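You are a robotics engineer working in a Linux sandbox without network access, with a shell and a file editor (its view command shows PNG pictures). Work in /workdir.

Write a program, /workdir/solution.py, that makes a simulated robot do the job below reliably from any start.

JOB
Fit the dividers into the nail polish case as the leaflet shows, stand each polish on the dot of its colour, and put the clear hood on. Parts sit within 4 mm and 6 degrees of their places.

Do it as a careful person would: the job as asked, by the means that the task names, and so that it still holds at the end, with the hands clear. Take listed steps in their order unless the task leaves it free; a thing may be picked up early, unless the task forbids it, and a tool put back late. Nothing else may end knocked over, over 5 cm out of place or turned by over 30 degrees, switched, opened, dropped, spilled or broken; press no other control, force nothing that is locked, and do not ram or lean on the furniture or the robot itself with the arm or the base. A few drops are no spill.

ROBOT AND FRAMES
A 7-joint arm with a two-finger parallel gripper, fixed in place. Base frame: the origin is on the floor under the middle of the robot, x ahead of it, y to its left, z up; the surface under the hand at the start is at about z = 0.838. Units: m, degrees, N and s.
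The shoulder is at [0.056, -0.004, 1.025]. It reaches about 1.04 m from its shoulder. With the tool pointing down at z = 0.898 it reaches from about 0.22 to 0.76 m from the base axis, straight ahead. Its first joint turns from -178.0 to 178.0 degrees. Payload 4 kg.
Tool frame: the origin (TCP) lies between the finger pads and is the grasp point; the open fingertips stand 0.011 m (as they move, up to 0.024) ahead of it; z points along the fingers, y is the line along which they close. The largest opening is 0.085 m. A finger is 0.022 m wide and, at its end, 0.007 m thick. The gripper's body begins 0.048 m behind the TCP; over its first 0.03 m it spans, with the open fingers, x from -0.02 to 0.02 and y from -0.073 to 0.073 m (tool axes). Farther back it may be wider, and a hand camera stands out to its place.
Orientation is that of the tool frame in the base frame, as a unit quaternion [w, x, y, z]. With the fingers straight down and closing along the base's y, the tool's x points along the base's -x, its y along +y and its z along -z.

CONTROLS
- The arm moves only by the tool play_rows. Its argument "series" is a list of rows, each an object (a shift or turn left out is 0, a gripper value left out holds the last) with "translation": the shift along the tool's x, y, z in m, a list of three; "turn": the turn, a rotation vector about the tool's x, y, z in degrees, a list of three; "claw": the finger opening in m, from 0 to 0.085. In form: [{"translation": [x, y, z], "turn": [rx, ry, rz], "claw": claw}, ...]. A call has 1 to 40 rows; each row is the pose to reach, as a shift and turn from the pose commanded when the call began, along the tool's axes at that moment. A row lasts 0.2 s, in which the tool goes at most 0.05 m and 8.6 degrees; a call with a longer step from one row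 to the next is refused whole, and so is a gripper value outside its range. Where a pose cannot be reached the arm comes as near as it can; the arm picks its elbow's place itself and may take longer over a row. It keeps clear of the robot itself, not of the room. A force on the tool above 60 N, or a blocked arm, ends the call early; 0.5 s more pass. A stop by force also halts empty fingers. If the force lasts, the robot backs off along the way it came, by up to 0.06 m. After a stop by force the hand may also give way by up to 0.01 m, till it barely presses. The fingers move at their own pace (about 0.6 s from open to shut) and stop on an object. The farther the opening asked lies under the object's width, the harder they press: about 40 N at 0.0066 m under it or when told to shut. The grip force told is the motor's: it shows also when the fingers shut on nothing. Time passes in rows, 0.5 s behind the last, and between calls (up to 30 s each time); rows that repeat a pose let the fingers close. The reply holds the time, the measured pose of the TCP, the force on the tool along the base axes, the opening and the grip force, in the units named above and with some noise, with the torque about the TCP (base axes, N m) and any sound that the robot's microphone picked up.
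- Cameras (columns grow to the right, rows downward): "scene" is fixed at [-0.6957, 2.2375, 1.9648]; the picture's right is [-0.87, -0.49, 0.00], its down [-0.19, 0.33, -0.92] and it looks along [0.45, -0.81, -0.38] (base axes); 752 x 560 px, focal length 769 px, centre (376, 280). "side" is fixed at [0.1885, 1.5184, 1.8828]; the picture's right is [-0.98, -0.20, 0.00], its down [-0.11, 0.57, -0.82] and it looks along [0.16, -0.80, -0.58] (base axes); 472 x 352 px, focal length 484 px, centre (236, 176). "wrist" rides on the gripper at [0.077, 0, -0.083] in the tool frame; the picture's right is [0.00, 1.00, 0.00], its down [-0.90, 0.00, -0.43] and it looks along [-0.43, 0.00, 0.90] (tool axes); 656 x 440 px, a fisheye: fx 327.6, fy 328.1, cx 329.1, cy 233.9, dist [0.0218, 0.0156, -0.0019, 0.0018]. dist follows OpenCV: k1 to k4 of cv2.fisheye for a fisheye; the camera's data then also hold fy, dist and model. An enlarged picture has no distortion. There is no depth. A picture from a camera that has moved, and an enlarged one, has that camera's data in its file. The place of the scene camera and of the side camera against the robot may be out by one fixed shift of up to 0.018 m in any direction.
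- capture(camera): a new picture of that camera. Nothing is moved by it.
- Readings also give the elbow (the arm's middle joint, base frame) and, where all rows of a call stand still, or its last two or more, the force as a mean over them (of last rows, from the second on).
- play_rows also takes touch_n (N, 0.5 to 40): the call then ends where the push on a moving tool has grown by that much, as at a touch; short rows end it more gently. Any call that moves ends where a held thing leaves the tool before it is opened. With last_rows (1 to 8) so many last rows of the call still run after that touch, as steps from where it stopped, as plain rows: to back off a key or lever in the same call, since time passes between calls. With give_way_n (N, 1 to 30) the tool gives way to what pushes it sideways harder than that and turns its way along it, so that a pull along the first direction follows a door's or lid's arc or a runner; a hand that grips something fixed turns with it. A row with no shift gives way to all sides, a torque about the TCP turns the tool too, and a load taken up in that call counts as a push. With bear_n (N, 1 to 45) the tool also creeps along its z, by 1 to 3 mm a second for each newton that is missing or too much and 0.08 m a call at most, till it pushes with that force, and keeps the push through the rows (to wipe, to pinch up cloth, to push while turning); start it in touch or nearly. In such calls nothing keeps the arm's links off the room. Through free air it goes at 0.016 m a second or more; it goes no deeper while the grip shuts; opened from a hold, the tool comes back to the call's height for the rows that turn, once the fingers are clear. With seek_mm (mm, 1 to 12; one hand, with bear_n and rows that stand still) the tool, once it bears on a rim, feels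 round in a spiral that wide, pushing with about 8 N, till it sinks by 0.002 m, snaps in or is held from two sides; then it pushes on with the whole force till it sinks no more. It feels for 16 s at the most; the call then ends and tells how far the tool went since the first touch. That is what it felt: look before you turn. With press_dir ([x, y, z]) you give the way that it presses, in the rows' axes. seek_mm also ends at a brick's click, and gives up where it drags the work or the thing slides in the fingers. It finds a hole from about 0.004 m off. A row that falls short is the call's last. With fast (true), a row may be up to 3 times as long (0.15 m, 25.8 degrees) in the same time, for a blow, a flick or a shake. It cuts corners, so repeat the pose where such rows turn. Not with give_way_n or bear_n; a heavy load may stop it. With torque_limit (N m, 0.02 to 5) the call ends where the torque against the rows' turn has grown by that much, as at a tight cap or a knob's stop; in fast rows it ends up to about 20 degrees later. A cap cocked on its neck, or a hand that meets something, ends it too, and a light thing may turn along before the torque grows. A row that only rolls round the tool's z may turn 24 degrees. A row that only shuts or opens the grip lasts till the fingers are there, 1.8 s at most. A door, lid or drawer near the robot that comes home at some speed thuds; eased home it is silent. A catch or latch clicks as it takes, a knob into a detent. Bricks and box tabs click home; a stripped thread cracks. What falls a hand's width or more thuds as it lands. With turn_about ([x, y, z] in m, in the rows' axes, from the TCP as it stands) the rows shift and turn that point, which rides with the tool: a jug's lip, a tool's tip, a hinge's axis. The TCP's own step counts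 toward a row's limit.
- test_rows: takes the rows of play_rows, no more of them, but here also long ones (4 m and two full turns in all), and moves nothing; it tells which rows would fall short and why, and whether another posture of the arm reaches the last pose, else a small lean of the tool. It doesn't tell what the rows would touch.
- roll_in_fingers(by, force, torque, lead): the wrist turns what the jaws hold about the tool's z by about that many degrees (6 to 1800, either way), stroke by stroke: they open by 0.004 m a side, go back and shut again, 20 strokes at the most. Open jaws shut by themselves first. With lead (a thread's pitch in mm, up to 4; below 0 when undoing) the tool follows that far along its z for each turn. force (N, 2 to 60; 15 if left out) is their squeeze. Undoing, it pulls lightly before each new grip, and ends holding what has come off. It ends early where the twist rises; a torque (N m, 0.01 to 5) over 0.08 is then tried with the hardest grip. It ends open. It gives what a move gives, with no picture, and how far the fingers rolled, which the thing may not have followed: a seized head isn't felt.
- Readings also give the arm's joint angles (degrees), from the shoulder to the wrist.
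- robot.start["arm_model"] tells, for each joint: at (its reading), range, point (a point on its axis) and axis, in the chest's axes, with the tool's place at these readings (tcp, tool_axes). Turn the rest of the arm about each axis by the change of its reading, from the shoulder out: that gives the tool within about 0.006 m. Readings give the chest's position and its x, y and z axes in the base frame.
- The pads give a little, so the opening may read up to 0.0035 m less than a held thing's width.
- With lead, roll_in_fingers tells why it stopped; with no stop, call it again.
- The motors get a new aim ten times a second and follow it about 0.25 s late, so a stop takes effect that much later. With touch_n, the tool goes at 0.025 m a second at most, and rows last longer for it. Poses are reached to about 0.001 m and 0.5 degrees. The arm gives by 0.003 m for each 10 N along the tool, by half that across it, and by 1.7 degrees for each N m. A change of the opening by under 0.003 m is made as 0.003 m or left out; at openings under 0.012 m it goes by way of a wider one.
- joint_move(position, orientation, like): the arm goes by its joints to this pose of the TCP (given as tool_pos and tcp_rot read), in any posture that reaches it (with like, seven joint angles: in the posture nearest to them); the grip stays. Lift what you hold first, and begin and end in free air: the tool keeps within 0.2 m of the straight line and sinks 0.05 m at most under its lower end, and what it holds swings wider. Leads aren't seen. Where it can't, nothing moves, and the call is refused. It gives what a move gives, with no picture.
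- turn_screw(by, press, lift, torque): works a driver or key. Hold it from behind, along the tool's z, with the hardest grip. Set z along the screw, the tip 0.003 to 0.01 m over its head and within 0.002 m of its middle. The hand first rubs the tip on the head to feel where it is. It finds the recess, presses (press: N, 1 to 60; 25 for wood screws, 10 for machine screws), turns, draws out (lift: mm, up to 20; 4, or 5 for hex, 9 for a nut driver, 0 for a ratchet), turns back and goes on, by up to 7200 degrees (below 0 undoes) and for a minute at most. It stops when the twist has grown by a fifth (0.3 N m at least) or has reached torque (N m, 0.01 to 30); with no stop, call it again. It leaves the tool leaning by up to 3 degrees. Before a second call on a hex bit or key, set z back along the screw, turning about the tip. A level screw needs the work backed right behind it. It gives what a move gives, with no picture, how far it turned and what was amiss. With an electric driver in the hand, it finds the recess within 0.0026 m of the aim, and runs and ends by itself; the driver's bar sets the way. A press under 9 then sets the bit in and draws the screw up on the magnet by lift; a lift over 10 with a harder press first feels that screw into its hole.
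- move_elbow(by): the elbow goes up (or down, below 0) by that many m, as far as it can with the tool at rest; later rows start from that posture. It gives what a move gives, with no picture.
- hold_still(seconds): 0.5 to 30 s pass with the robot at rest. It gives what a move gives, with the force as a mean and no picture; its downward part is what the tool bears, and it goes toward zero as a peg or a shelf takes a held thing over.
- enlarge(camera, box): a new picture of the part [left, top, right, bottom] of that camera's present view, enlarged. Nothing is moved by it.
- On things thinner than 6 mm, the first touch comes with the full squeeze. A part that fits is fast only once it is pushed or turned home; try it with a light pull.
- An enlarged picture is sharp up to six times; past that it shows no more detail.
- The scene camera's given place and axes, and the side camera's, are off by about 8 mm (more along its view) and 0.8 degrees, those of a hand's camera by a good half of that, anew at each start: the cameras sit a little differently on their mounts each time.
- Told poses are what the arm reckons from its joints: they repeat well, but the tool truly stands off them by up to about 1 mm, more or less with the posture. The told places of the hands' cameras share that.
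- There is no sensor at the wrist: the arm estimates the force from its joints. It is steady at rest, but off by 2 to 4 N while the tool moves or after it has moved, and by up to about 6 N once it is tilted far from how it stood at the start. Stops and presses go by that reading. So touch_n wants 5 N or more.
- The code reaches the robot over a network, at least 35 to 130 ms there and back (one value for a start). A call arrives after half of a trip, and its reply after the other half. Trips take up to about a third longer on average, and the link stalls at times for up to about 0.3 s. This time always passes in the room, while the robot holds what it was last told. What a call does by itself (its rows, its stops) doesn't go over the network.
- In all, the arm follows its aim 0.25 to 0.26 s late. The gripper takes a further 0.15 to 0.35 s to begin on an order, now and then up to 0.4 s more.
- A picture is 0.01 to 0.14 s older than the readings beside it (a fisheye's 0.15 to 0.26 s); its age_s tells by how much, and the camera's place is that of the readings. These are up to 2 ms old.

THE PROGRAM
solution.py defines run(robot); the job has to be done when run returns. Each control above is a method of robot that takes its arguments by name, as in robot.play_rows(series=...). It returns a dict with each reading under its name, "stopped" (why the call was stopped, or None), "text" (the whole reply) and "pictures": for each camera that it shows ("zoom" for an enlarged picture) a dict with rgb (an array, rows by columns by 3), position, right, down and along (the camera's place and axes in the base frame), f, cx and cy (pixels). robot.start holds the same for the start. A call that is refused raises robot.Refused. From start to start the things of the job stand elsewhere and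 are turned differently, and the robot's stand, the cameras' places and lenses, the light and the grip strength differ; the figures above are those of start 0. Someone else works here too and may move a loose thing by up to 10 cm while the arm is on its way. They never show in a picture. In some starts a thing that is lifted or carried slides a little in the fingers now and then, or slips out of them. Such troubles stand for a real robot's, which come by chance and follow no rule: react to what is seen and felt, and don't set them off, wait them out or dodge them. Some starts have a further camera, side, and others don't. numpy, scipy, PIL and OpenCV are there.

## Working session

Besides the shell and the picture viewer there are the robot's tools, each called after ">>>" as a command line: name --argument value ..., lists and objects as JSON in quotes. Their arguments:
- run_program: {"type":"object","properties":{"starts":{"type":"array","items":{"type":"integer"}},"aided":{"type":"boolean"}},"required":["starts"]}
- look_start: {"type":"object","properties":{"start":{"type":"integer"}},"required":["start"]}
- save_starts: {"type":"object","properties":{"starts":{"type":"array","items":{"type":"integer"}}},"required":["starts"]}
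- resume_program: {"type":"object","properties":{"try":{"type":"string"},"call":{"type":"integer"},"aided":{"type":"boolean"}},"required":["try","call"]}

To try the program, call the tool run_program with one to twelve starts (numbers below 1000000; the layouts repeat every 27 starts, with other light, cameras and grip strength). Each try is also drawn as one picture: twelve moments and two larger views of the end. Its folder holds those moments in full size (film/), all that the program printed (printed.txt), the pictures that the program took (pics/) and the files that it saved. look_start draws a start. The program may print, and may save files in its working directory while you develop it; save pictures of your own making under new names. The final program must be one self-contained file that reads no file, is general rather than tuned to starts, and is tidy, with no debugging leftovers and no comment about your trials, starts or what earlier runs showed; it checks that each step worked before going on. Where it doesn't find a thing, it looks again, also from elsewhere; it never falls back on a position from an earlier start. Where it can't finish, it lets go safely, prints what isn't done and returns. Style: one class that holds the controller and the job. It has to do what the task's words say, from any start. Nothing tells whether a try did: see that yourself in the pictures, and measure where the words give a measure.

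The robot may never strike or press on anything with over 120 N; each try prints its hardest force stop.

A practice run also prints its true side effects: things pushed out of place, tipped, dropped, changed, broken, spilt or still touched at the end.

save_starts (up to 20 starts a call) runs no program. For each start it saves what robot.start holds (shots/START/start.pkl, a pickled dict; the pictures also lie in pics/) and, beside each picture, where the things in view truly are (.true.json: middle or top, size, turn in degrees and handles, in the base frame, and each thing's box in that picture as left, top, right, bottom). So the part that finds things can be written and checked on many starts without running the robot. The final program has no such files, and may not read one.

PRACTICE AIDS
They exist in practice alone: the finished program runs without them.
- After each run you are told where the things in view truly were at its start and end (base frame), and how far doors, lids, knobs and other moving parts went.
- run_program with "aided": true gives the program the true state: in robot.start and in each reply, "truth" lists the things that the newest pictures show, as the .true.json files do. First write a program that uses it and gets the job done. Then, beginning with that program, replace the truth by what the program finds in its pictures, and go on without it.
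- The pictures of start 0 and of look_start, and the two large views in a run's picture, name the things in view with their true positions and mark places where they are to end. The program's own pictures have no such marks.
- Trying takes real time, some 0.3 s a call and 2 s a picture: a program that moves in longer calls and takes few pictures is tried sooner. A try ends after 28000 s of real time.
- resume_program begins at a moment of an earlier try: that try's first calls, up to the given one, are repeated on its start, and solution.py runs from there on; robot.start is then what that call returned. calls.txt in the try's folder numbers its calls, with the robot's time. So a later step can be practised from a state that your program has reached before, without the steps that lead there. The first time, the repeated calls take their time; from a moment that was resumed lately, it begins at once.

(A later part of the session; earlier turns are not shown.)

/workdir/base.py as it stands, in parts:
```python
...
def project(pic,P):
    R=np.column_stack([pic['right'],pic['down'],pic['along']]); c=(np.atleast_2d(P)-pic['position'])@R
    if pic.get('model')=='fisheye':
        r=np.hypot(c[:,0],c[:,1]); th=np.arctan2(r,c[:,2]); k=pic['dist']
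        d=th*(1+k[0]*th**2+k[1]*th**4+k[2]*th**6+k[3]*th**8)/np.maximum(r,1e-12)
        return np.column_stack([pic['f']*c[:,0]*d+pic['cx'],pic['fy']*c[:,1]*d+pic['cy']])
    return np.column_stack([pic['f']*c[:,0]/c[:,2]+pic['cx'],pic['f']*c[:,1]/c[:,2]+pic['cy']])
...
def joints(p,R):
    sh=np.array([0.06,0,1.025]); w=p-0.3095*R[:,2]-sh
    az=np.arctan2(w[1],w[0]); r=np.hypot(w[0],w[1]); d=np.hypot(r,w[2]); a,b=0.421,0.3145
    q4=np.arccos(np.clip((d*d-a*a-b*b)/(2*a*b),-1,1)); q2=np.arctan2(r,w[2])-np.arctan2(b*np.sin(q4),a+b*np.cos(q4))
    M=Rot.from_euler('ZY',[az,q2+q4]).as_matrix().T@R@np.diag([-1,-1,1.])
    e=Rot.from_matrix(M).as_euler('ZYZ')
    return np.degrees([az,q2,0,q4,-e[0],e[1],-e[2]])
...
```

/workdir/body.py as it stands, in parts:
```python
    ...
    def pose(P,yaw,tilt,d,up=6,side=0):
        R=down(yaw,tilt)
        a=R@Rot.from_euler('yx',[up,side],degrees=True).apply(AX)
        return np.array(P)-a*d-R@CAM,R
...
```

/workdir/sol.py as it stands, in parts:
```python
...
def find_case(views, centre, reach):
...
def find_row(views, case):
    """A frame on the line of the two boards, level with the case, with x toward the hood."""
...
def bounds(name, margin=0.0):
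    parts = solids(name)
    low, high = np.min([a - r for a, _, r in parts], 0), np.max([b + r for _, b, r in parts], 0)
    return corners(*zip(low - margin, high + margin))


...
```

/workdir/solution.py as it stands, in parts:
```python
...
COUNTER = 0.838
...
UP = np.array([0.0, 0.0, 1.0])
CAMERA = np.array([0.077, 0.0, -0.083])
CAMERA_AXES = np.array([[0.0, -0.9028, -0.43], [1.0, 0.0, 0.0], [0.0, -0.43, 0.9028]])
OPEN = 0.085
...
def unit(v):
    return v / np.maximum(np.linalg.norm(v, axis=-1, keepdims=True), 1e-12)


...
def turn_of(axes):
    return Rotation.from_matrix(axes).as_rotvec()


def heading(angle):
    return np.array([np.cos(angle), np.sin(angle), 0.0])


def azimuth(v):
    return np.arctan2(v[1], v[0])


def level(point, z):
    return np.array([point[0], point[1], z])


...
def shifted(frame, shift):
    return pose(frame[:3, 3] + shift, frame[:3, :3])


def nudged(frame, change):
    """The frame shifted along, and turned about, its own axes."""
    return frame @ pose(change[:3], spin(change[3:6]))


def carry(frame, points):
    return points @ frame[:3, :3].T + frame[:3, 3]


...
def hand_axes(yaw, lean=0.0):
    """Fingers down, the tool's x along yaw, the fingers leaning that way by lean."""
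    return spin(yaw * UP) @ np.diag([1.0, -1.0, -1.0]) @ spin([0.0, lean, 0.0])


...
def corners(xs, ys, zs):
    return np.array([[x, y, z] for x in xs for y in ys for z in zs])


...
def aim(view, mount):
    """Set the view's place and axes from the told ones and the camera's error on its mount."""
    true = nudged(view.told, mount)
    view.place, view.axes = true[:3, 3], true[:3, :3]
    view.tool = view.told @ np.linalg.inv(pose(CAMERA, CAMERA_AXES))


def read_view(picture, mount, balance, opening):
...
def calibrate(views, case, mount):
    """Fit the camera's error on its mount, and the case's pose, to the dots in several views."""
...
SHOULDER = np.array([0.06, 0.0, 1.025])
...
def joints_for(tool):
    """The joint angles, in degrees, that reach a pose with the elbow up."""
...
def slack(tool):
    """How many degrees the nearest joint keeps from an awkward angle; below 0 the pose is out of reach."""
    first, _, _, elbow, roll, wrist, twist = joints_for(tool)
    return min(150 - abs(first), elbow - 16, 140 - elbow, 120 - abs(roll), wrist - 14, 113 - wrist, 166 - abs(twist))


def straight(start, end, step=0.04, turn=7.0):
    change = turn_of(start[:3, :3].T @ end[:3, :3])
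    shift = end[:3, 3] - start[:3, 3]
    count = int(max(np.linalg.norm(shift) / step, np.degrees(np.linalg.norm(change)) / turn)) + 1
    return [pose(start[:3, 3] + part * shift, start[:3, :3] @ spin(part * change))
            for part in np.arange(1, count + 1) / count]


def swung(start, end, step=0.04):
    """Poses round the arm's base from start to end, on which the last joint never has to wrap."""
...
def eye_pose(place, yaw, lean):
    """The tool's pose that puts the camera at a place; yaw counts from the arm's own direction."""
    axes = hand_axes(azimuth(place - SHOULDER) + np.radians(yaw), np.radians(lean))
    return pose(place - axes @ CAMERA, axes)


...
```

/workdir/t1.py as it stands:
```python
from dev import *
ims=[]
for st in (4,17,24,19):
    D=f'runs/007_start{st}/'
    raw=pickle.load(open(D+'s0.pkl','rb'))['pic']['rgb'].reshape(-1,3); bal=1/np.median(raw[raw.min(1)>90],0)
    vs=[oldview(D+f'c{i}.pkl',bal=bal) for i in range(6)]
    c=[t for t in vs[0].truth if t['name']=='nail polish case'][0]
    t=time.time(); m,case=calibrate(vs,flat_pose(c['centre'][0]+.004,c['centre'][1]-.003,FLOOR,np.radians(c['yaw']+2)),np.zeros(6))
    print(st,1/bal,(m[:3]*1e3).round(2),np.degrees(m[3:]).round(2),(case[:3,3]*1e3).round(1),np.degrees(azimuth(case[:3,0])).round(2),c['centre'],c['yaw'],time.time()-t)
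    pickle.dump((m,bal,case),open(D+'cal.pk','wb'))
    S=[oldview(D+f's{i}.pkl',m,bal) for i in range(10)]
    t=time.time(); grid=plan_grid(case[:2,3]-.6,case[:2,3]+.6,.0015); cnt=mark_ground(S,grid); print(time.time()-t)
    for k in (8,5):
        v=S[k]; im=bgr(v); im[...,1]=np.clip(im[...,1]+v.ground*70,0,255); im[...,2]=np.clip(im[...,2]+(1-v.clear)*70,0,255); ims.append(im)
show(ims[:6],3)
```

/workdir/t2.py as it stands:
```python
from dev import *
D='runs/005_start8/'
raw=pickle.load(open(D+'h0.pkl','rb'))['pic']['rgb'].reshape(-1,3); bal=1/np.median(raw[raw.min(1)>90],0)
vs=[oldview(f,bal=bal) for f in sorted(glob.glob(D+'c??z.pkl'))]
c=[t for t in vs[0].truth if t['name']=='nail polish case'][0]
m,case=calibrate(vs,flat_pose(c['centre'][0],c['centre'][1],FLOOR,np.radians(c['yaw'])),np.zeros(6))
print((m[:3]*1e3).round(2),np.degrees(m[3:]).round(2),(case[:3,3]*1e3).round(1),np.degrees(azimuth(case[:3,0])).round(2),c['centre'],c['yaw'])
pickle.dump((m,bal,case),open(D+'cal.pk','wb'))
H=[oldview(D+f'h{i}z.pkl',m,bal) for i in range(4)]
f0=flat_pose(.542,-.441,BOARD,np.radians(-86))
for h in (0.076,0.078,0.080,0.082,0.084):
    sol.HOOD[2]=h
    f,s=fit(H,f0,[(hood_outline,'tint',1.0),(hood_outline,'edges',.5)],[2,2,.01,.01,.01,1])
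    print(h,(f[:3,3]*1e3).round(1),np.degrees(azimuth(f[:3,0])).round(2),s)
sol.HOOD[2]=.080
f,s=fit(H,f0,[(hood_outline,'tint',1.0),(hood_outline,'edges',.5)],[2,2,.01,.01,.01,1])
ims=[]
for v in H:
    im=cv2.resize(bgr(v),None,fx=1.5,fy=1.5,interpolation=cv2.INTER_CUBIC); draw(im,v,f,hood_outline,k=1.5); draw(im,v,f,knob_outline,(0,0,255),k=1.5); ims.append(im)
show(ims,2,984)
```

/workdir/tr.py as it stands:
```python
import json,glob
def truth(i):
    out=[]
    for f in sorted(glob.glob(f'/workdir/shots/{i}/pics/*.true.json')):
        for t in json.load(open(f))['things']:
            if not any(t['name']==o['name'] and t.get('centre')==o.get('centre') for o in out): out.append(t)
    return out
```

```bash
cd /workdir && python3 - <<'E'
from tr import truth
import numpy as np, pickle
for i in range(27):
    T=truth(i)
    st=pickle.load(open(f'shots/{i}/start.pkl','rb'))
    c=[t for t in T if t['name']=='nail polish case']
    c=c[0] if c else None
    p=np.array(st['tool_pos'])
    s='%2d tcp az %4.0f r %.2f z %.2f'%(i,np.degrees(np.arctan2(p[1],p[0]-.06)),np.hypot(p[0]-.06,p[1]),p[2])
    if c: s+=' | case az %4.0f r %.2f'%(np.degrees(np.arctan2(c['centre'][1],c['centre'][0]-.06)),np.hypot(c['centre'][0]-.06,c['centre'][1]))
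    print(s,len(T),list(st['pictures']), np.round(st['joint angles']).astype(int))
E
```

```text
 0 tcp az  -47 r 0.33 z 1.14 | case az  -11 r 0.53 16 ['scene', 'wrist', 'side'] [ -46    2    1   86    0   91 -133]
 1 tcp az   89 r 0.37 z 1.18 | case az   48 r 0.51 15 ['scene', 'wrist', 'side'] [96  8  8 73 -1 99 92]
 2 tcp az   49 r 0.42 z 1.10 | case az   45 r 0.59 16 ['scene', 'wrist', 'side'] [ 51  14   2  80  -1  86 132]
 3 tcp az   73 r 0.35 z 1.16 | case az   55 r 0.53 16 ['scene', 'wrist', 'side'] [ 75   6   3  80   0  94 108]
 4 tcp az   64 r 0.35 z 1.19 | case az   41 r 0.52 16 ['scene', 'wrist', 'side'] [ 66   5   2  76   0  99 116]
 5 tcp az  -35 r 0.41 z 1.16 | case az    6 r 0.49 16 ['scene', 'wrist', 'side'] [ -23   13   17   71   -4   96 -141]
 6 tcp az   96 r 0.38 z 1.10 | case az   45 r 0.57 15 ['scene', 'wrist'] [95  9 -2 86  0 85 84]
 7 tcp az  -34 r 0.41 z 1.14 | case az    6 r 0.48 16 ['scene', 'wrist', 'side'] [ -18   13   23   75   -5   93 -140]
 8 tcp az  -35 r 0.33 z 1.19 | case az  -10 r 0.53 16 ['scene', 'wrist', 'side'] [  -3    2   33   79   -1  100 -144]
 9 tcp az  -37 r 0.44 z 1.10 | case az    1 r 0.44 16 ['scene', 'wrist', 'side'] [ -23   18   22   76   -6   87 -136]
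10 tcp az    7 r 0.32 z 1.15 | case az   44 r 0.56 16 ['scene', 'wrist'] [114 -27  71  89  26 100 140]
11 tcp az   77 r 0.36 z 1.10 | case az   54 r 0.57 16 ['scene', 'wrist'] [ 76   6  -1  90   0  84 103]
12 tcp az  -10 r 0.40 z 1.12 | case az   -1 r 0.46 16 ['scene', 'wrist', 'side'] [  43   31   94   80  -32  100 -135]
13 tcp az  -20 r 0.40 z 1.14 | case az   -2 r 0.43 16 ['scene', 'wrist', 'side'] [   3   13   31   77   -6   92 -153]
14 tcp az   16 r 0.32 z 1.15 | case az   40 r 0.53 16 ['scene', 'wrist', 'side'] [117 -20  75  88  19  96 140]
15 tcp az   59 r 0.34 z 1.17 | case az    0 r 0.49 15 ['scene', 'wrist'] [ 60   4   1  79   0  96 121]
16 tcp az   29 r 0.42 z 1.10 | case az   54 r 0.57 16 ['scene', 'wrist', 'side'] [  9  18 -28  78   8  86 143]
17 tcp az   58 r 0.34 z 1.18 | case az   43 r 0.52 16 ['scene', 'wrist', 'side'] [ 60   4   3  79   0  97 122]
18 tcp az   19 r 0.32 z 1.14 | case az  -21 r 0.52 16 ['scene', 'wrist', 'side'] [119 -18  77  89  18  95 138]
19 tcp az   60 r 0.34 z 1.12 | case az   45 r 0.54 16 ['scene', 'wrist', 'side'] [ 60   4   0  88   0  88 120]
20 tcp az   68 r 0.35 z 1.13 | case az   45 r 0.54 16 ['scene', 'wrist', 'side'] [ 67   5  -1  86   0  89 112]
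21 tcp az  106 r 0.39 z 1.18 | case az   48 r 0.51 15 ['scene', 'wrist', 'side'] [ 83  13 -30  68   6 100  68]
22 tcp az  -58 r 0.42 z 1.12 | case az  -17 r 0.51 16 ['scene', 'wrist', 'side'] [ -41   14   24   78   -6   89 -116]
23 tcp az   10 r 0.42 z 1.09 | case az   38 r 0.58 16 ['scene', 'wrist', 'side'] [-22  21 -47  79  15  86 156]
24 tcp az   13 r 0.32 z 1.19 | case az   50 r 0.53 16 ['scene', 'wrist', 'side'] [119 -23  73  81  23 105 138]
25 tcp az    6 r 0.32 z 1.14 | case az   -5 r 0.48 16 ['scene', 'wrist', 'side'] [115 -30  69  91  28  99 136]
26 tcp az    0 r 0.38 z 1.15 | case az  -16 r 0.56 16 ['scene', 'wrist'] [123 -30  83  79  31 103 147]
```

```bash
cd /workdir && mkdir -p old && mv m1.py m2.py m3.py m4.py t1.py t2.py t3.py t4.py t5.py per8.npy x8.npy x8b.npy base.py body.py geo.py old/ 
cat > mk.py <<'E'
"""python3 mk.py [--final] [extra files]: build solution.py. Lines ending in #D are for development only."""
import glob,sys,re
final='--final' in sys.argv
src=''.join(open(f).read() for f in sorted(glob.glob('/workdir/src/*.py')))
if final:
    src=''.join(l for l in src.splitlines(True) if not l.rstrip().endswith('#D'))
else:
    src+=open('/workdir/rec.py').read()+''.join(open(f).read() for f in sys.argv[1:])
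open('/workdir/solution.py','w').write(src)
E
cat > rec.py <<'E'


# ---- development only
import pickle, time
_log = None
def fmt(f): return '%s yaw %.1f tilt %s'%((f[:3,3]*1e3).round(1),np.degrees(azimuth(f[:3,0])),np.degrees(np.cross(UP,f[:3,2])[:2]).round(1))
def note(*a):
    global _log
    if _log is None: _log=open('log.txt','w')
    print('[%d]'%Rec.n,*[fmt(x) if isinstance(x,np.ndarray) and x.shape==(4,4) else round(float(x),4) if isinstance(x,(float,np.floating)) else x for x in a],file=_log,flush=True)
def dump(name,x): pickle.dump(x,open(name,'wb'))
class Rec:
    n=0
    def __init__(s,robot):
        s.r=robot; s.start=robot.start; s.Refused=robot.Refused; s.f=open('rec.pk','wb'); s.save('start',{},robot.start)
    def save(s,name,kw,rep):
        rep=dict(rep)
        if rep.get('pictures'):
            rep['pictures']={k:{**p,'rgb':cv2.imencode('.png',p['rgb'])[1]} for k,p in rep['pictures'].items() if k in('wrist','zoom')}
        pickle.dump((name,kw,rep),s.f); s.f.flush()
    def __getattr__(s,name):
        def call(**kw):
            rep=getattr(s.r,name)(**kw); Rec.n+=1; s.save(name,kw,rep); return rep
        return call
def run(robot):
    np.set_printoptions(suppress=True,linewidth=200)
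    Fitter(Rec(robot)).work()
E
cat > src/f_robot.py <<'E'


# ------------------------------------------------------------------ the controller and the job

EYE_HEIGHT = 1.27
# Where the camera goes for a survey: along the row toward the hood, and away from the robot.
SURVEY = [(0.17, -0.1), (0.35, -0.1), (0.3, 0.03), (0.08, 0.08), (-0.14, 0.08), (-0.28, 0.08), (-0.42, 0.08),
          (-0.40, -0.1), (-0.26, -0.1), (-0.12, -0.1), (0.0, -0.1)]
# Views of the case that tell the camera's error: the hand's yaw and lean, the distance, the place in the picture.
CHECKS = [(-90, 0, 0.25, 12, 18), (-90, 10, 0.28, 18, -18), (0, 15, 0.28, 18, -22),
          (0, 15, 0.26, 14, 22), (90, 10, 0.28, 18, 18), (90, 0, 0.25, 12, -18)]


class Fitter:
    """Drives the robot through the job. A step that fails raises RuntimeError."""

    def __init__(self, robot):
        self.robot = robot
        self.lens = robot.start['pictures']['wrist']
        self.mount, self.balance = np.zeros(6), np.full(3, 1 / 170)
        self.things, self.room, self.row = {}, None, None
        self.take(robot.start)
        self.aimed = self.tool

    # -------------------------------------------------------------- moving

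    def take(self, reply):
        w, x, y, z = reply['tcp_rot']
        self.tool = pose(reply['tool_pos'], Rotation.from_quat([x, y, z, w]).as_matrix())
        self.opening, self.joints = reply['grip_width'], np.array(reply['joint angles'])
        self.last = reply  #D
        return reply.get('stopped')

    def play(self, poses, claw=None, **options):
        """Go through the poses; gives why the arm stopped early, if it did."""
        while poses:
            rows = []
            for target in poses[:40]:
                change = np.linalg.inv(self.aimed) @ target
                turn = np.degrees(turn_of(change[:3, :3]))
                rows.append({'translation': change[:3, 3].tolist(), 'turn': turn.tolist()})
                if claw is not None:
                    rows[-1]['claw'] = float(claw)
                if np.linalg.norm(turn) > 150:
                    break
            stop = self.take(self.robot.play_rows(series=rows, **options))
            miss = np.linalg.inv(target) @ self.tool
            self.aimed = self.tool if stop else nudged(target, 0.25 * np.r_[miss[:3, 3], turn_of(miss[:3, :3])])
            note('   play', len(rows), (target[:3, 3] * 1e3).round(1), 'err', ((self.tool[:3, 3] - target[:3, 3]) * 1e3).round(1), np.degrees(np.linalg.norm(turn_of(miss[:3, :3]))).round(1), 'F', self.last['contact_force'], 'w', self.opening, self.last['grip_force'], 'q', self.joints.round().astype(int), stop or '', self.last.get('sound', ''))  #D
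            if stop:
                return stop
            poses = poses[len(rows):]
        return None

    def glide(self, target, step=0.03, claw=None, **options):
        return self.play(straight(self.aimed, target, step) + [target], claw, **options)

    def swing(self, target):
        return self.play(swung(self.tool, target) + [target] * 2)

    def rearrange(self, target):
        x, y, z, w = Rotation.from_matrix(target[:3, :3]).as_quat()
        self.take(self.robot.joint_move(position=target[:3, 3].tolist(), orientation=[w, x, y, z],
                                        like=joints_for(target).tolist()))
        self.aimed = self.tool

    # -------------------------------------------------------------- seeing

    def look(self):
        return read_view(self.robot.capture(camera='wrist')['pictures']['wrist'], self.mount, self.balance, self.opening)

    def zoom(self, points):
        eye, lens = nudged(self.tool @ pose(CAMERA, CAMERA_AXES), self.mount), self.lens
        pixels = project(Record(place=eye[:3, 3], axes=eye[:3, :3], fx=lens['f'], fy=lens['fy'], cx=lens['cx'],
                                cy=lens['cy'], dist=np.array(lens['dist'])), points)
        size = np.array(lens['rgb'].shape[1::-1])
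        low = np.clip(pixels.min(0) - 6, 0, size - 60)
        high = np.clip(pixels.max(0) + 6, low + 60, size)
        reply = self.robot.enlarge(camera='wrist', box=[int(v) for v in (*low, *high)])
        return read_view(reply['pictures']['zoom'], self.mount, self.balance, self.opening)

    def look_from(self, place):
        self.swing(next((tool for tool in (eye_pose(place, 0, lean) for lean in range(20, 65, 5)) if slack(tool) > 8)))
        return self.look()

    def find_work(self):
        """Find the case, and learn from it the light's colour and how the camera sits on the hand."""
        self.glide(pose(level(self.tool[:3, 3], EYE_HEIGHT - 0.09), self.tool[:3, :3]), claw=OPEN)
        self.rearrange(eye_pose(level(SHOULDER + 0.42 * heading(azimuth(self.tool[:3, 3] - SHOULDER)), EYE_HEIGHT), 0, 20))
        for angle in np.radians([0, 45, -45, 90, -90]):
            view = self.look_from(level(SHOULDER + 0.42 * heading(angle), EYE_HEIGHT))
            rebalance(view, self)
            score, case = find_case([view], view.place + 0.1 * heading(angle), 0.35)[0]
            note('case', np.degrees(angle), score, case)  #D
            if score > 0.5:
                break
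        middle = case[:3, 3]
        view = self.look_from(level(middle - 0.1 * unit(level(middle - SHOULDER, 0)), EYE_HEIGHT))
        rebalance(view, self)
        score, case = find_case([view], middle, 0.15)[0]
        note('case', score, case)  #D
        views = []
        for yaw, lean, distance, up, side in CHECKS:
            axes = hand_axes(azimuth(case[:3, 3] - SHOULDER) + np.radians(yaw), np.radians(lean))
            ray = axes @ Rotation.from_euler('yx', [up, side], degrees=True).apply(CAMERA_AXES[:, 2])
            self.swing(pose(case[:3, 3] - distance * ray - axes @ CAMERA, axes))
            views.append(self.zoom(carry(case, bounds('case'))))
        self.mount, case = calibrate(views, case, self.mount)
        note('mount', (self.mount[:3] * 1e3).round(2), np.degrees(self.mount[3:]).round(2), case)  #D
        aim(view, self.mount)
        self.things['case'], self.row = case, find_row([view], case)
        note('row', self.row)  #D
        self.glide(shifted(self.aimed, 0.1 * UP))

    def work(self):
        self.find_work()
        dump('cal.pk', (self.mount, self.balance, self.things['case'], self.row, Rec.n))  #D
        for x, y in SURVEY:
            view = self.look_from(carry(self.row, np.array([x, y, EYE_HEIGHT - COUNTER])))
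            if x < 0:
                self.zoom(carry(self.row, corners((x - 0.15, x + 0.15), (y - 0.2 + 0.2 * (y > 0) * 0.3, y + 0.14), (0,))))


def rebalance(view, s):
    raw = view.rgb.reshape(-1, 3) / s.balance
    balance = 1 / np.median(raw[raw.min(1) > 90], 0)
    view.rgb, view.layers, s.balance = view.rgb * np.float32(balance / s.balance), {}, balance
E
python3 mk.py && python3 -c "import solution"
```

```text
(no output)
```

>>> run_program --starts '[0,1,2,3,5,6,7,8,9]'

```text
start 0: the program ran to its end; ended at 58 s after 47 calls; force stops 0; side effects: none; picture: runs/010_start0/film.png
truly, at the start (base frame, m): nail polish case middle [0.583, -0.1, 0.861], turned -91.0 degrees; long grey divider middle [0.551, -0.233, 0.863], turned -6.0 degrees; short brown divider middle [0.543, -0.309, 0.863], turned -6.0 degrees; long grey divider middle [0.547, -0.271, 0.863], turned -6.0 degrees; short brown divider middle [0.539, -0.346, 0.863], turned -6.0 degrees; blue nail polish middle [0.448, 0.278, 0.852], turned 87.0 degrees; yellow nail polish middle [0.456, 0.219, 0.852], turned 90.0 degrees; pink nail polish middle [0.595, 0.189, 0.882], turned 45.0 degrees; teal nail polish middle [0.531, 0.098, 0.882], turned -63.0 degrees; red nail polish middle [0.45, 0.158, 0.852], turned -86.0 degrees; white nail polish middle [0.674, 0.156, 0.882], turned 102.0 degrees; purple nail polish middle [0.681, 0.077, 0.882], turned 11.0 degrees; orange nail polish middle [0.595, 0.056, 0.882], turned 26.0 degrees; green nail polish middle [0.598, 0.134, 0.882], turned 121.0 degrees; clear hood middle [0.528, -0.446, 0.898], turned -96.0 degrees; divider board middle [0.537, -0.368, 0.848], turned -96.0 degrees
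truly, at the end (base frame, m): nail polish case middle [0.583, -0.1, 0.861], turned -91.0 degrees; long grey divider middle [0.551, -0.233, 0.863], turned -6.0 degrees; short brown divider middle [0.543, -0.309, 0.863], turned -6.0 degrees; long grey divider middle [0.547, -0.271, 0.863], turned -6.0 degrees; short brown divider middle [0.539, -0.346, 0.863], turned -6.0 degrees; blue nail polish middle [0.448, 0.278, 0.852], turned 87.0 degrees; yellow nail polish middle [0.456, 0.219, 0.852], turned 90.0 degrees; pink nail polish middle [0.595, 0.189, 0.882], turned 45.0 degrees; teal nail polish middle [0.531, 0.098, 0.882], turned -63.0 degrees; red nail polish middle [0.45, 0.158, 0.852], turned -86.0 degrees; white nail polish middle [0.674, 0.156, 0.882], turned 102.0 degrees; purple nail polish middle [0.681, 0.077, 0.882], turned 11.0 degrees; orange nail polish middle [0.595, 0.056, 0.882], turned 26.0 degrees; green nail polish middle [0.598, 0.134, 0.882], turned 121.0 degrees; clear hood middle [0.528, -0.446, 0.898], turned -96.0 degrees; polish board middle [0.605, 0.155, 0.842], turned -90.0 degrees
truly, parts that move: straightener jaw turns from 0 (shut) to 8 (open) degrees: 8 at the start, 8 to 8 on the way, 8 at the end; wax warmer dial turns from 0 (shut) to 180 (open) degrees: 0 at the start, 0 to 0 on the way, 0 at the end; steamer nozzle turns from 0 (shut) to 30 (open) degrees: -0 at the start, -0 to -0 on the way, -0 at the end

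start 1: the program ran to its end; ended at 61 s after 49 calls; force stops 0; side effects: none; picture: runs/010_start1/film.png
truly, at the start (base frame, m): nail polish case middle [0.402, 0.385, 0.861], turned -36.0 degrees; long grey divider middle [0.518, 0.3, 0.863], turned 45.0 degrees; short brown divider middle [0.571, 0.246, 0.863], turned 45.0 degrees; long grey divider middle [0.545, 0.273, 0.863], turned 45.0 degrees; short brown divider middle [0.598, 0.219, 0.863], turned 45.0 degrees; blue nail polish middle [0.237, 0.625, 0.882], turned -142.0 degrees; yellow nail polish middle [0.191, 0.457, 0.852], turned 133.0 degrees; pink nail polish middle [0.155, 0.486, 0.852], turned 134.0 degrees; teal nail polish middle [0.389, 0.557, 0.882], turned -97.0 degrees; red nail polish middle [0.291, 0.45, 0.882], turned -134.0 degrees; white nail polish middle [0.166, 0.697, 0.882], turned -45.0 degrees; purple nail polish middle [0.305, 0.617, 0.882], turned -120.0 degrees; orange nail polish middle [0.26, 0.574, 0.882], turned 138.0 degrees; green nail polish middle [0.251, 0.686, 0.882], turned 67.0 degrees; clear hood middle [0.669, 0.148, 0.898], turned -45.0 degrees
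truly, at the end (base frame, m): nail polish case middle [0.402, 0.385, 0.861], turned -36.0 degrees; long grey divider middle [0.518, 0.3, 0.863], turned 45.0 degrees; short brown divider middle [0.571, 0.246, 0.863], turned 45.0 degrees; long grey divider middle [0.545, 0.273, 0.863], turned 45.0 degrees; short brown divider middle [0.598, 0.219, 0.863], turned 45.0 degrees; blue nail polish middle [0.237, 0.625, 0.882], turned -142.0 degrees; yellow nail polish middle [0.191, 0.457, 0.852], turned 133.0 degrees; pink nail polish middle [0.155, 0.486, 0.852], turned 134.0 degrees; teal nail polish middle [0.389, 0.557, 0.882], turned -97.0 degrees; red nail polish middle [0.291, 0.45, 0.882], turned -134.0 degrees; white nail polish middle [0.166, 0.697, 0.882], turned -45.0 degrees; purple nail polish middle [0.305, 0.617, 0.882], turned -120.0 degrees; orange nail polish middle [0.26, 0.574, 0.882], turned 138.0 degrees; green nail polish middle [0.251, 0.686, 0.882], turned 67.0 degrees; clear hood middle [0.669, 0.148, 0.898], turned -45.0 degrees; divider board middle [0.614, 0.203, 0.848], turned -45.0 degrees
truly, parts that move: wax warmer dial turns from 0 (shut) to 180 (open) degrees: 0 at the start, 0 to 0 on the way, 0 at the end; straightener jaw turns from 0 (shut) to 8 (open) degrees: 8 at the start, 8 to 8 on the way, 8 at the end; steamer nozzle turns from 0 (shut) to 30 (open) degrees: -0 at the start, -0 to -0 on the way, -0 at the end

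start 2: the program ran to its end; ended at 62 s after 49 calls; force stops 0; side effects: none; picture: runs/010_start2/film.png
truly, at the start (base frame, m): nail polish case middle [0.477, 0.418, 0.861], turned -45.0 degrees; long grey divider middle [0.594, 0.332, 0.863], turned 40.0 degrees; short brown divider middle [0.643, 0.274, 0.863], turned 40.0 degrees; long grey divider middle [0.618, 0.303, 0.863], turned 40.0 degrees; short brown divider middle [0.668, 0.245, 0.863], turned 40.0 degrees; blue nail polish middle [0.194, 0.669, 0.882], turned -81.0 degrees; yellow nail polish middle [0.257, 0.64, 0.882], turned 117.0 degrees; pink nail polish middle [0.356, 0.687, 0.882], turned -10.0 degrees; teal nail polish middle [0.429, 0.576, 0.882], turned -133.0 degrees; red nail polish middle [0.362, 0.482, 0.882], turned -45.0 degrees; white nail polish middle [0.288, 0.546, 0.882], turned 95.0 degrees; purple nail polish middle [0.387, 0.622, 0.882], turned 116.0 degrees; orange nail polish middle [0.377, 0.555, 0.882], turned -32.0 degrees; green nail polish middle [0.236, 0.728, 0.882], turned 61.0 degrees; clear hood middle [0.732, 0.168, 0.898], turned -50.0 degrees; polish board middle [0.318, 0.608, 0.842], turned -45.0 degrees
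truly, at the end (base frame, m): nail polish case middle [0.477, 0.418, 0.861], turned -45.0 degrees; long grey divider middle [0.594, 0.332, 0.863], turned 40.0 degrees; short brown divider middle [0.643, 0.274, 0.863], turned 40.0 degrees; long grey divider middle [0.618, 0.303, 0.863], turned 40.0 degrees; short brown divider middle [0.668, 0.245, 0.863], turned 40.0 degrees; blue nail polish middle [0.194, 0.669, 0.882], turned -81.0 degrees; yellow nail polish middle [0.257, 0.64, 0.882], turned 117.0 degrees; pink nail polish middle [0.356, 0.687, 0.882], turned -10.0 degrees; teal nail polish middle [0.429, 0.576, 0.882], turned -133.0 degrees; red nail polish middle [0.362, 0.482, 0.882], turned -45.0 degrees; white nail polish middle [0.288, 0.546, 0.882], turned 95.0 degrees; purple nail polish middle [0.387, 0.622, 0.882], turned 116.0 degrees; orange nail polish middle [0.377, 0.555, 0.882], turned -32.0 degrees; green nail polish middle [0.236, 0.728, 0.882], turned 61.0 degrees; clear hood middle [0.732, 0.168, 0.898], turned -50.0 degrees; polish board middle [0.318, 0.608, 0.842], turned -45.0 degrees
truly, parts that move: wax warmer dial turns from 0 (shut) to 180 (open) degrees: 0 at the start, 0 to 0 on the way, 0 at the end; straightener jaw turns from 0 (shut) to 8 (open) degrees: 8 at the start, 8 to 8 on the way, 8 at the end; steamer nozzle turns from 0 (shut) to 30 (open) degrees: -0 at the start, -0 to -0 on the way, -0 at the end

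start 3: the program ran to its end; ended at 64 s after 49 calls; force stops 0; side effects: none; picture: runs/010_start3/film.png
truly, at the start (base frame, m): nail polish case middle [0.367, 0.434, 0.861], turned -43.0 degrees; long grey divider middle [0.437, 0.309, 0.863], turned 50.0 degrees; short brown divider middle [0.496, 0.261, 0.863], turned 50.0 degrees; long grey divider middle [0.466, 0.285, 0.863], turned 50.0 degrees; short brown divider middle [0.525, 0.237, 0.863], turned 50.0 degrees; blue nail polish middle [0.068, 0.683, 0.882], turned 59.0 degrees; yellow nail polish middle [0.153, 0.494, 0.852], turned 137.0 degrees; pink nail polish middle [0.129, 0.76, 0.882], turned 47.0 degrees; teal nail polish middle [0.355, 0.598, 0.882], turned 67.0 degrees; red nail polish middle [0.26, 0.496, 0.882], turned 137.0 degrees; white nail polish middle [0.202, 0.641, 0.882], turned 35.0 degrees; purple nail polish middle [0.151, 0.703, 0.882], turned 165.0 degrees; orange nail polish middle [0.235, 0.688, 0.882], turned 56.0 degrees; green nail polish middle [0.312, 0.637, 0.882], turned 6.0 degrees; clear hood middle [0.602, 0.173, 0.898], turned -40.0 degrees; polish board middle [0.212, 0.644, 0.842], turned -45.0 degrees
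truly, at the end (base frame, m): nail polish case middle [0.367, 0.434, 0.861], turned -43.0 degrees; long grey divider middle [0.437, 0.309, 0.863], turned 50.0 degrees; short brown divider middle [0.496, 0.261, 0.863], turned 50.0 degrees; long grey divider middle [0.466, 0.285, 0.863], turned 50.0 degrees; short brown divider middle [0.525, 0.237, 0.863], turned 50.0 degrees; blue nail polish middle [0.068, 0.683, 0.882], turned 59.0 degrees; yellow nail polish middle [0.153, 0.494, 0.852], turned 137.0 degrees; pink nail polish middle [0.129, 0.76, 0.882], turned 47.0 degrees; teal nail polish middle [0.355, 0.598, 0.882], turned 67.0 degrees; red nail polish middle [0.26, 0.496, 0.882], turned 137.0 degrees; white nail polish middle [0.202, 0.641, 0.882], turned 35.0 degrees; purple nail polish middle [0.151, 0.703, 0.882], turned 165.0 degrees; orange nail polish middle [0.235, 0.688, 0.882], turned 56.0 degrees; green nail polish middle [0.312, 0.637, 0.882], turned 6.0 degrees; clear hood middle [0.602, 0.173, 0.898], turned -40.0 degrees; tea tree oil bottle middle [0.591, 0.691, 1.282], turned -58.0 degrees
truly, parts that move: wax warmer dial turns from 0 (shut) to 180 (open) degrees: 0 at the start, 0 to 0 on the way, 0 at the end; straightener jaw turns from 0 (shut) to 8 (open) degrees: 8 at the start, 8 to 8 on the way, 8 at the end; steamer nozzle turns from 0 (shut) to 30 (open) degrees: -0 at the start, -0 to -0 on the way, -0 at the end; make-up mirror head turns from 0 (shut) to 25 (open) degrees: 0 at the start, 0 to 0 on the way, 0 at the end

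start 5: the program ran to its end; ended at 59 s after 47 calls; force stops 0; side effects: none; picture: runs/010_start5/film.png
truly, at the start (base frame, m): nail polish case middle [0.55, 0.05, 0.861], turned -90.0 degrees; long grey divider middle [0.505, -0.096, 0.863], turned 11.0 degrees; short brown divider middle [0.519, -0.17, 0.863], turned 11.0 degrees; long grey divider middle [0.512, -0.133, 0.863], turned 11.0 degrees; short brown divider middle [0.526, -0.208, 0.863], turned 11.0 degrees; blue nail polish middle [0.422, 0.44, 0.852], turned 90.0 degrees; yellow nail polish middle [0.405, 0.374, 0.852], turned -89.0 degrees; pink nail polish middle [0.628, 0.448, 0.882], turned -125.0 degrees; teal nail polish middle [0.628, 0.38, 0.882], turned -166.0 degrees; red nail polish middle [0.507, 0.229, 0.882], turned -19.0 degrees; white nail polish middle [0.591, 0.165, 0.882], turned 119.0 degrees; purple nail polish middle [0.515, 0.315, 0.882], turned 55.0 degrees; orange nail polish middle [0.629, 0.232, 0.882], turned 126.0 degrees; green nail polish middle [0.612, 0.321, 0.882], turned -18.0 degrees; clear hood middle [0.544, -0.306, 0.898], turned -79.0 degrees; divider board middle [0.53, -0.229, 0.848], turned -79.0 degrees
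truly, at the end (base frame, m): nail polish case middle [0.55, 0.05, 0.861], turned -90.0 degrees; long grey divider middle [0.505, -0.096, 0.863], turned 11.0 degrees; short brown divider middle [0.519, -0.17, 0.863], turned 11.0 degrees; long grey divider middle [0.512, -0.133, 0.863], turned 11.0 degrees; short brown divider middle [0.526, -0.208, 0.863], turned 11.0 degrees; blue nail polish middle [0.422, 0.44, 0.852], turned 90.0 degrees; yellow nail polish middle [0.405, 0.374, 0.852], turned -89.0 degrees; pink nail polish middle [0.628, 0.448, 0.882], turned -125.0 degrees; teal nail polish middle [0.628, 0.38, 0.882], turned -166.0 degrees; red nail polish middle [0.507, 0.229, 0.882], turned -19.0 degrees; white nail polish middle [0.591, 0.165, 0.882], turned 119.0 degrees; purple nail polish middle [0.515, 0.315, 0.882], turned 55.0 degrees; orange nail polish middle [0.629, 0.232, 0.882], turned 126.0 degrees; green nail polish middle [0.612, 0.321, 0.882], turned -18.0 degrees; clear hood middle [0.544, -0.306, 0.898], turned -79.0 degrees; divider board middle [0.53, -0.229, 0.848], turned -79.0 degrees
truly, parts that move: wax warmer dial turns from 0 (shut) to 180 (open) degrees: 0 at the start, 0 to 0 on the way, 0 at the end; straightener jaw turns from 0 (shut) to 8 (open) degrees: 8 at the start, 8 to 8 on the way, 8 at the end; steamer nozzle turns from 0 (shut) to 30 (open) degrees: -0 at the start, -0 to -0 on the way, -0 at the end

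start 6: the program crashed; ended at 3 s after 2 calls; force stops 0; side effects: none; picture: runs/010_start6/film.png
truly, at the start (base frame, m): nail polish case middle [0.467, 0.401, 0.861], turned -45.0 degrees; long grey divider middle [0.548, 0.279, 0.863], turned 48.0 degrees; short brown divider middle [0.604, 0.228, 0.863], turned 48.0 degrees; long grey divider middle [0.576, 0.254, 0.863], turned 48.0 degrees; short brown divider middle [0.632, 0.202, 0.863], turned 48.0 degrees; blue nail polish middle [0.338, 0.676, 0.882], turned 118.0 degrees; yellow nail polish middle [0.372, 0.478, 0.882], turned 109.0 degrees; pink nail polish middle [0.253, 0.744, 0.882], turned 112.0 degrees; teal nail polish middle [0.199, 0.633, 0.882], turned 107.0 degrees; red nail polish middle [0.346, 0.551, 0.882], turned -138.0 degrees; white nail polish middle [0.228, 0.583, 0.882], turned -146.0 degrees; purple nail polish middle [0.293, 0.635, 0.882], turned -94.0 degrees; orange nail polish middle [0.432, 0.562, 0.882], turned -111.0 degrees; green nail polish middle [0.378, 0.641, 0.882], turned 41.0 degrees; clear hood middle [0.706, 0.135, 0.898], turned -42.0 degrees
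truly, at the end (base frame, m): nail polish case middle [0.467, 0.401, 0.861], turned -45.0 degrees; long grey divider middle [0.548, 0.279, 0.863], turned 48.0 degrees; short brown divider middle [0.604, 0.228, 0.863], turned 48.0 degrees; long grey divider middle [0.576, 0.254, 0.863], turned 48.0 degrees; short brown divider middle [0.632, 0.202, 0.863], turned 48.0 degrees; blue nail polish middle [0.338, 0.676, 0.882], turned 118.0 degrees; yellow nail polish middle [0.372, 0.478, 0.882], turned 109.0 degrees; pink nail polish middle [0.253, 0.744, 0.882], turned 112.0 degrees; teal nail polish middle [0.199, 0.633, 0.882], turned 107.0 degrees; red nail polish middle [0.346, 0.551, 0.882], turned -138.0 degrees; white nail polish middle [0.228, 0.583, 0.882], turned -146.0 degrees; purple nail polish middle [0.293, 0.635, 0.882], turned -94.0 degrees; orange nail polish middle [0.432, 0.562, 0.882], turned -111.0 degrees; green nail polish middle [0.378, 0.641, 0.882], turned 41.0 degrees; clear hood middle [0.706, 0.135, 0.898], turned -42.0 degrees
Traceback (most recent call last):
  File "solution.py", line 984, in run
    Fitter(Rec(robot)).work()
    ~~~~~~~~~~~~~~~~~~~~~~~^^
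  File "solution.py", line 946, in work
    self.find_work()
    ~~~~~~~~~~~~~~^^
  File "solution.py", line 919, in find_work
    self.rearrange(eye_pose(level(SHOULDER + 0.42 * heading(azimuth(self.tool[:3, 3] - SHOULDER)), EYE_HEIGHT), 0, 20))
    ~~~~~~~~~~~~~~^^^^^^^^^^^^^^^^^^^^^^^^^^^^^^^^^^^^^^^^^^^^^^^^^^^^^^^^^^^^^^^^^^^^^^^^^^^^^^^^^^^^^^^^^^^^^^^^^^^^^
  File "solution.py", line 893, in rearrange
    self.take(self.robot.joint_move(position=target[:3, 3].tolist(), orientation=[w, x, y, z],
              ~~~~~~~~~~~~~~~~~~~~~^^^^^^^^^^^^^^^^^^^^^^^^^^^^^^^^^^^^^^^^^^^^^^^^^^^^^^^^^^^
  File "solution.py", line 980, in call
    rep=getattr(s.r,name)(**kw); Rec.n+=1; s.save(name,kw,rep); return rep
Refused: it found no way there; nothing moved

start 7: the program ran to its end; ended at 60 s after 47 calls; force stops 0; side effects: none; picture: runs/010_start7/film.png
truly, at the start (base frame, m): nail polish case middle [0.541, 0.05, 0.861], turned -92.0 degrees; long grey divider middle [0.604, -0.132, 0.863], turned 3.0 degrees; short brown divider middle [0.608, -0.208, 0.863], turned 3.0 degrees; long grey divider middle [0.606, -0.17, 0.863], turned 3.0 degrees; short brown divider middle [0.61, -0.245, 0.863], turned 3.0 degrees; blue nail polish middle [0.407, 0.308, 0.852], turned -95.0 degrees; yellow nail polish middle [0.478, 0.187, 0.882], turned -74.0 degrees; pink nail polish middle [0.53, 0.335, 0.882], turned -55.0 degrees; teal nail polish middle [0.472, 0.358, 0.882], turned 79.0 degrees; red nail polish middle [0.628, 0.193, 0.882], turned -136.0 degrees; white nail polish middle [0.515, 0.251, 0.882], turned -65.0 degrees; purple nail polish middle [0.57, 0.259, 0.882], turned -52.0 degrees; orange nail polish middle [0.618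, 0.351, 0.882], turned -1.0 degrees; green nail polish middle [0.624, 0.284, 0.882], turned -112.0 degrees; clear hood middle [0.615, -0.345, 0.898], turned -87.0 degrees; make-up sponge middle [0.474, -0.437, 0.857]
truly, at the end (base frame, m): nail polish case middle [0.541, 0.05, 0.861], turned -92.0 degrees; long grey divider middle [0.604, -0.132, 0.863], turned 3.0 degrees; short brown divider middle [0.608, -0.208, 0.863], turned 3.0 degrees; long grey divider middle [0.606, -0.17, 0.863], turned 3.0 degrees; short brown divider middle [0.61, -0.245, 0.863], turned 3.0 degrees; blue nail polish middle [0.407, 0.308, 0.852], turned -95.0 degrees; yellow nail polish middle [0.478, 0.187, 0.882], turned -74.0 degrees; pink nail polish middle [0.53, 0.335, 0.882], turned -55.0 degrees; teal nail polish middle [0.472, 0.358, 0.882], turned 79.0 degrees; red nail polish middle [0.628, 0.193, 0.882], turned -136.0 degrees; white nail polish middle [0.515, 0.251, 0.882], turned -65.0 degrees; purple nail polish middle [0.57, 0.259, 0.882], turned -52.0 degrees; orange nail polish middle [0.618, 0.351, 0.882], turned -1.0 degrees; green nail polish middle [0.624, 0.284, 0.882], turned -112.0 degrees; clear hood middle [0.615, -0.345, 0.898], turned -87.0 degrees; straightener jaw middle [0.75, -0.021, 0.886], turned to 8.0 degrees (shut 0.0, open 8.0)
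truly, parts that move: straightener jaw turns from 0 (shut) to 8 (open) degrees: 8 at the start, 8 to 8 on the way, 8 at the end; wax warmer dial turns from 0 (shut) to 180 (open) degrees: 0 at the start, 0 to 0 on the way, 0 at the end; make-up mirror head turns from 0 (shut) to 25 (open) degrees: 0 at the start, 0 to 0 on the way, 0 at the end; steamer nozzle turns from 0 (shut) to 30 (open) degrees: -0 at the start, -0 to -0 on the way, -0 at the end

start 8: the program ran to its end; ended at 58 s after 47 calls; force stops 0; side effects: none; picture: runs/010_start8/film.png
truly, at the start (base frame, m): nail polish case middle [0.584, -0.093, 0.861], turned -95.0 degrees; long grey divider middle [0.528, -0.227, 0.863], turned 4.0 degrees; short brown divider middle [0.533, -0.303, 0.863], turned 4.0 degrees; long grey divider middle [0.531, -0.265, 0.863], turned 4.0 degrees; short brown divider middle [0.536, -0.341, 0.863], turned 4.0 degrees; blue nail polish middle [0.634, 0.097, 0.882], turned -160.0 degrees; yellow nail polish middle [0.589, 0.166, 0.882], turned -91.0 degrees; pink nail polish middle [0.644, 0.196, 0.882], turned -62.0 degrees; teal nail polish middle [0.703, 0.079, 0.88], turned 174.0 degrees; red nail polish middle [0.462, 0.214, 0.852], turned 86.0 degrees; white nail polish middle [0.611, 0.259, 0.882], turned -45.0 degrees; purple nail polish middle [0.527, 0.08, 0.882], turned 11.0 degrees; orange nail polish middle [0.61, 0.035, 0.882], turned -90.0 degrees; green nail polish middle [0.464, 0.293, 0.852], turned -91.0 degrees; clear hood middle [0.542, -0.441, 0.898], turned -86.0 degrees; divider board middle [0.537, -0.363, 0.848], turned -86.0 degrees
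truly, at the end (base frame, m): nail polish case middle [0.584, -0.093, 0.861], turned -95.0 degrees; long grey divider middle [0.528, -0.227, 0.863], turned 4.0 degrees; short brown divider middle [0.533, -0.303, 0.863], turned 4.0 degrees; long grey divider middle [0.531, -0.265, 0.863], turned 4.0 degrees; short brown divider middle [0.536, -0.341, 0.863], turned 4.0 degrees; blue nail polish middle [0.634, 0.097, 0.882], turned -160.0 degrees; yellow nail polish middle [0.589, 0.166, 0.882], turned -91.0 degrees; pink nail polish middle [0.644, 0.196, 0.882], turned -62.0 degrees; teal nail polish middle [0.703, 0.079, 0.88], turned 174.0 degrees; red nail polish middle [0.462, 0.214, 0.852], turned 86.0 degrees; white nail polish middle [0.611, 0.259, 0.882], turned -45.0 degrees; purple nail polish middle [0.527, 0.08, 0.882], turned 11.0 degrees; orange nail polish middle [0.61, 0.035, 0.882], turned -90.0 degrees; green nail polish middle [0.464, 0.293, 0.852], turned -91.0 degrees; clear hood middle [0.542, -0.441, 0.898], turned -86.0 degrees; polish board middle [0.605, 0.155, 0.842], turned -90.0 degrees
truly, parts that move: wax warmer dial turns from 0 (shut) to 180 (open) degrees: 0 at the start, 0 to 0 on the way, 0 at the end; straightener jaw turns from 0 (shut) to 8 (open) degrees: 8 at the start, 8 to 8 on the way, 8 at the end; steamer nozzle turns from 0 (shut) to 30 (open) degrees: -0 at the start, -0 to -0 on the way, -0 at the end

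start 9: the program ran to its end; ended at 58 s after 47 calls; force stops 0; side effects: none; picture: runs/010_start9/film.png
truly, at the start (base frame, m): nail polish case middle [0.498, 0.01, 0.861], turned -91.0 degrees; long grey divider middle [0.481, -0.121, 0.863], turned -1.0 degrees; short brown divider middle [0.479, -0.197, 0.863], turned -1.0 degrees; long grey divider middle [0.48, -0.159, 0.863], turned -1.0 degrees; short brown divider middle [0.478, -0.235, 0.863], turned -1.0 degrees; blue nail polish middle [0.49, 0.373, 0.882], turned -87.0 degrees; yellow nail polish middle [0.407, 0.314, 0.852], turned -88.0 degrees; pink nail polish middle [0.521, 0.286, 0.882], turned 109.0 degrees; teal nail polish middle [0.511, 0.136, 0.882], turned -165.0 degrees; red nail polish middle [0.588, 0.268, 0.882], turned 165.0 degrees; white nail polish middle [0.553, 0.377, 0.882], turned -87.0 degrees; purple nail polish middle [0.516, 0.206, 0.882], turned -11.0 degrees; orange nail polish middle [0.628, 0.212, 0.882], turned 60.0 degrees; green nail polish middle [0.6, 0.369, 0.882], turned 177.0 degrees; clear hood middle [0.476, -0.335, 0.898], turned -91.0 degrees; divider board middle [0.478, -0.257, 0.848], turned -91.0 degrees
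truly, at the end (base frame, m): nail polish case middle [0.498, 0.01, 0.861], turned -91.0 degrees; long grey divider middle [0.481, -0.121, 0.863], turned -1.0 degrees; short brown divider middle [0.479, -0.197, 0.863], turned -1.0 degrees; long grey divider middle [0.48, -0.159, 0.863], turned -1.0 degrees; short brown divider middle [0.478, -0.235, 0.863], turned -1.0 degrees; blue nail polish middle [0.49, 0.373, 0.882], turned -87.0 degrees; yellow nail polish middle [0.407, 0.314, 0.852], turned -88.0 degrees; pink nail polish middle [0.521, 0.286, 0.882], turned 109.0 degrees; teal nail polish middle [0.511, 0.136, 0.882], turned -165.0 degrees; red nail polish middle [0.588, 0.268, 0.882], turned 165.0 degrees; white nail polish middle [0.553, 0.377, 0.882], turned -87.0 degrees; purple nail polish middle [0.516, 0.206, 0.882], turned -11.0 degrees; orange nail polish middle [0.628, 0.212, 0.882], turned 60.0 degrees; green nail polish middle [0.6, 0.369, 0.882], turned 177.0 degrees; clear hood middle [0.476, -0.335, 0.898], turned -91.0 degrees; divider board middle [0.478, -0.257, 0.848], turned -91.0 degrees
truly, parts that move: wax warmer dial turns from 0 (shut) to 180 (open) degrees: 0 at the start, 0 to 0 on the way, 0 at the end; straightener jaw turns from 0 (shut) to 8 (open) degrees: 8 at the start, 8 to 8 on the way, 8 at the end; steamer nozzle turns from 0 (shut) to 30 (open) degrees: -0 at the start, -0 to -0 on the way, -0 at the end
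```

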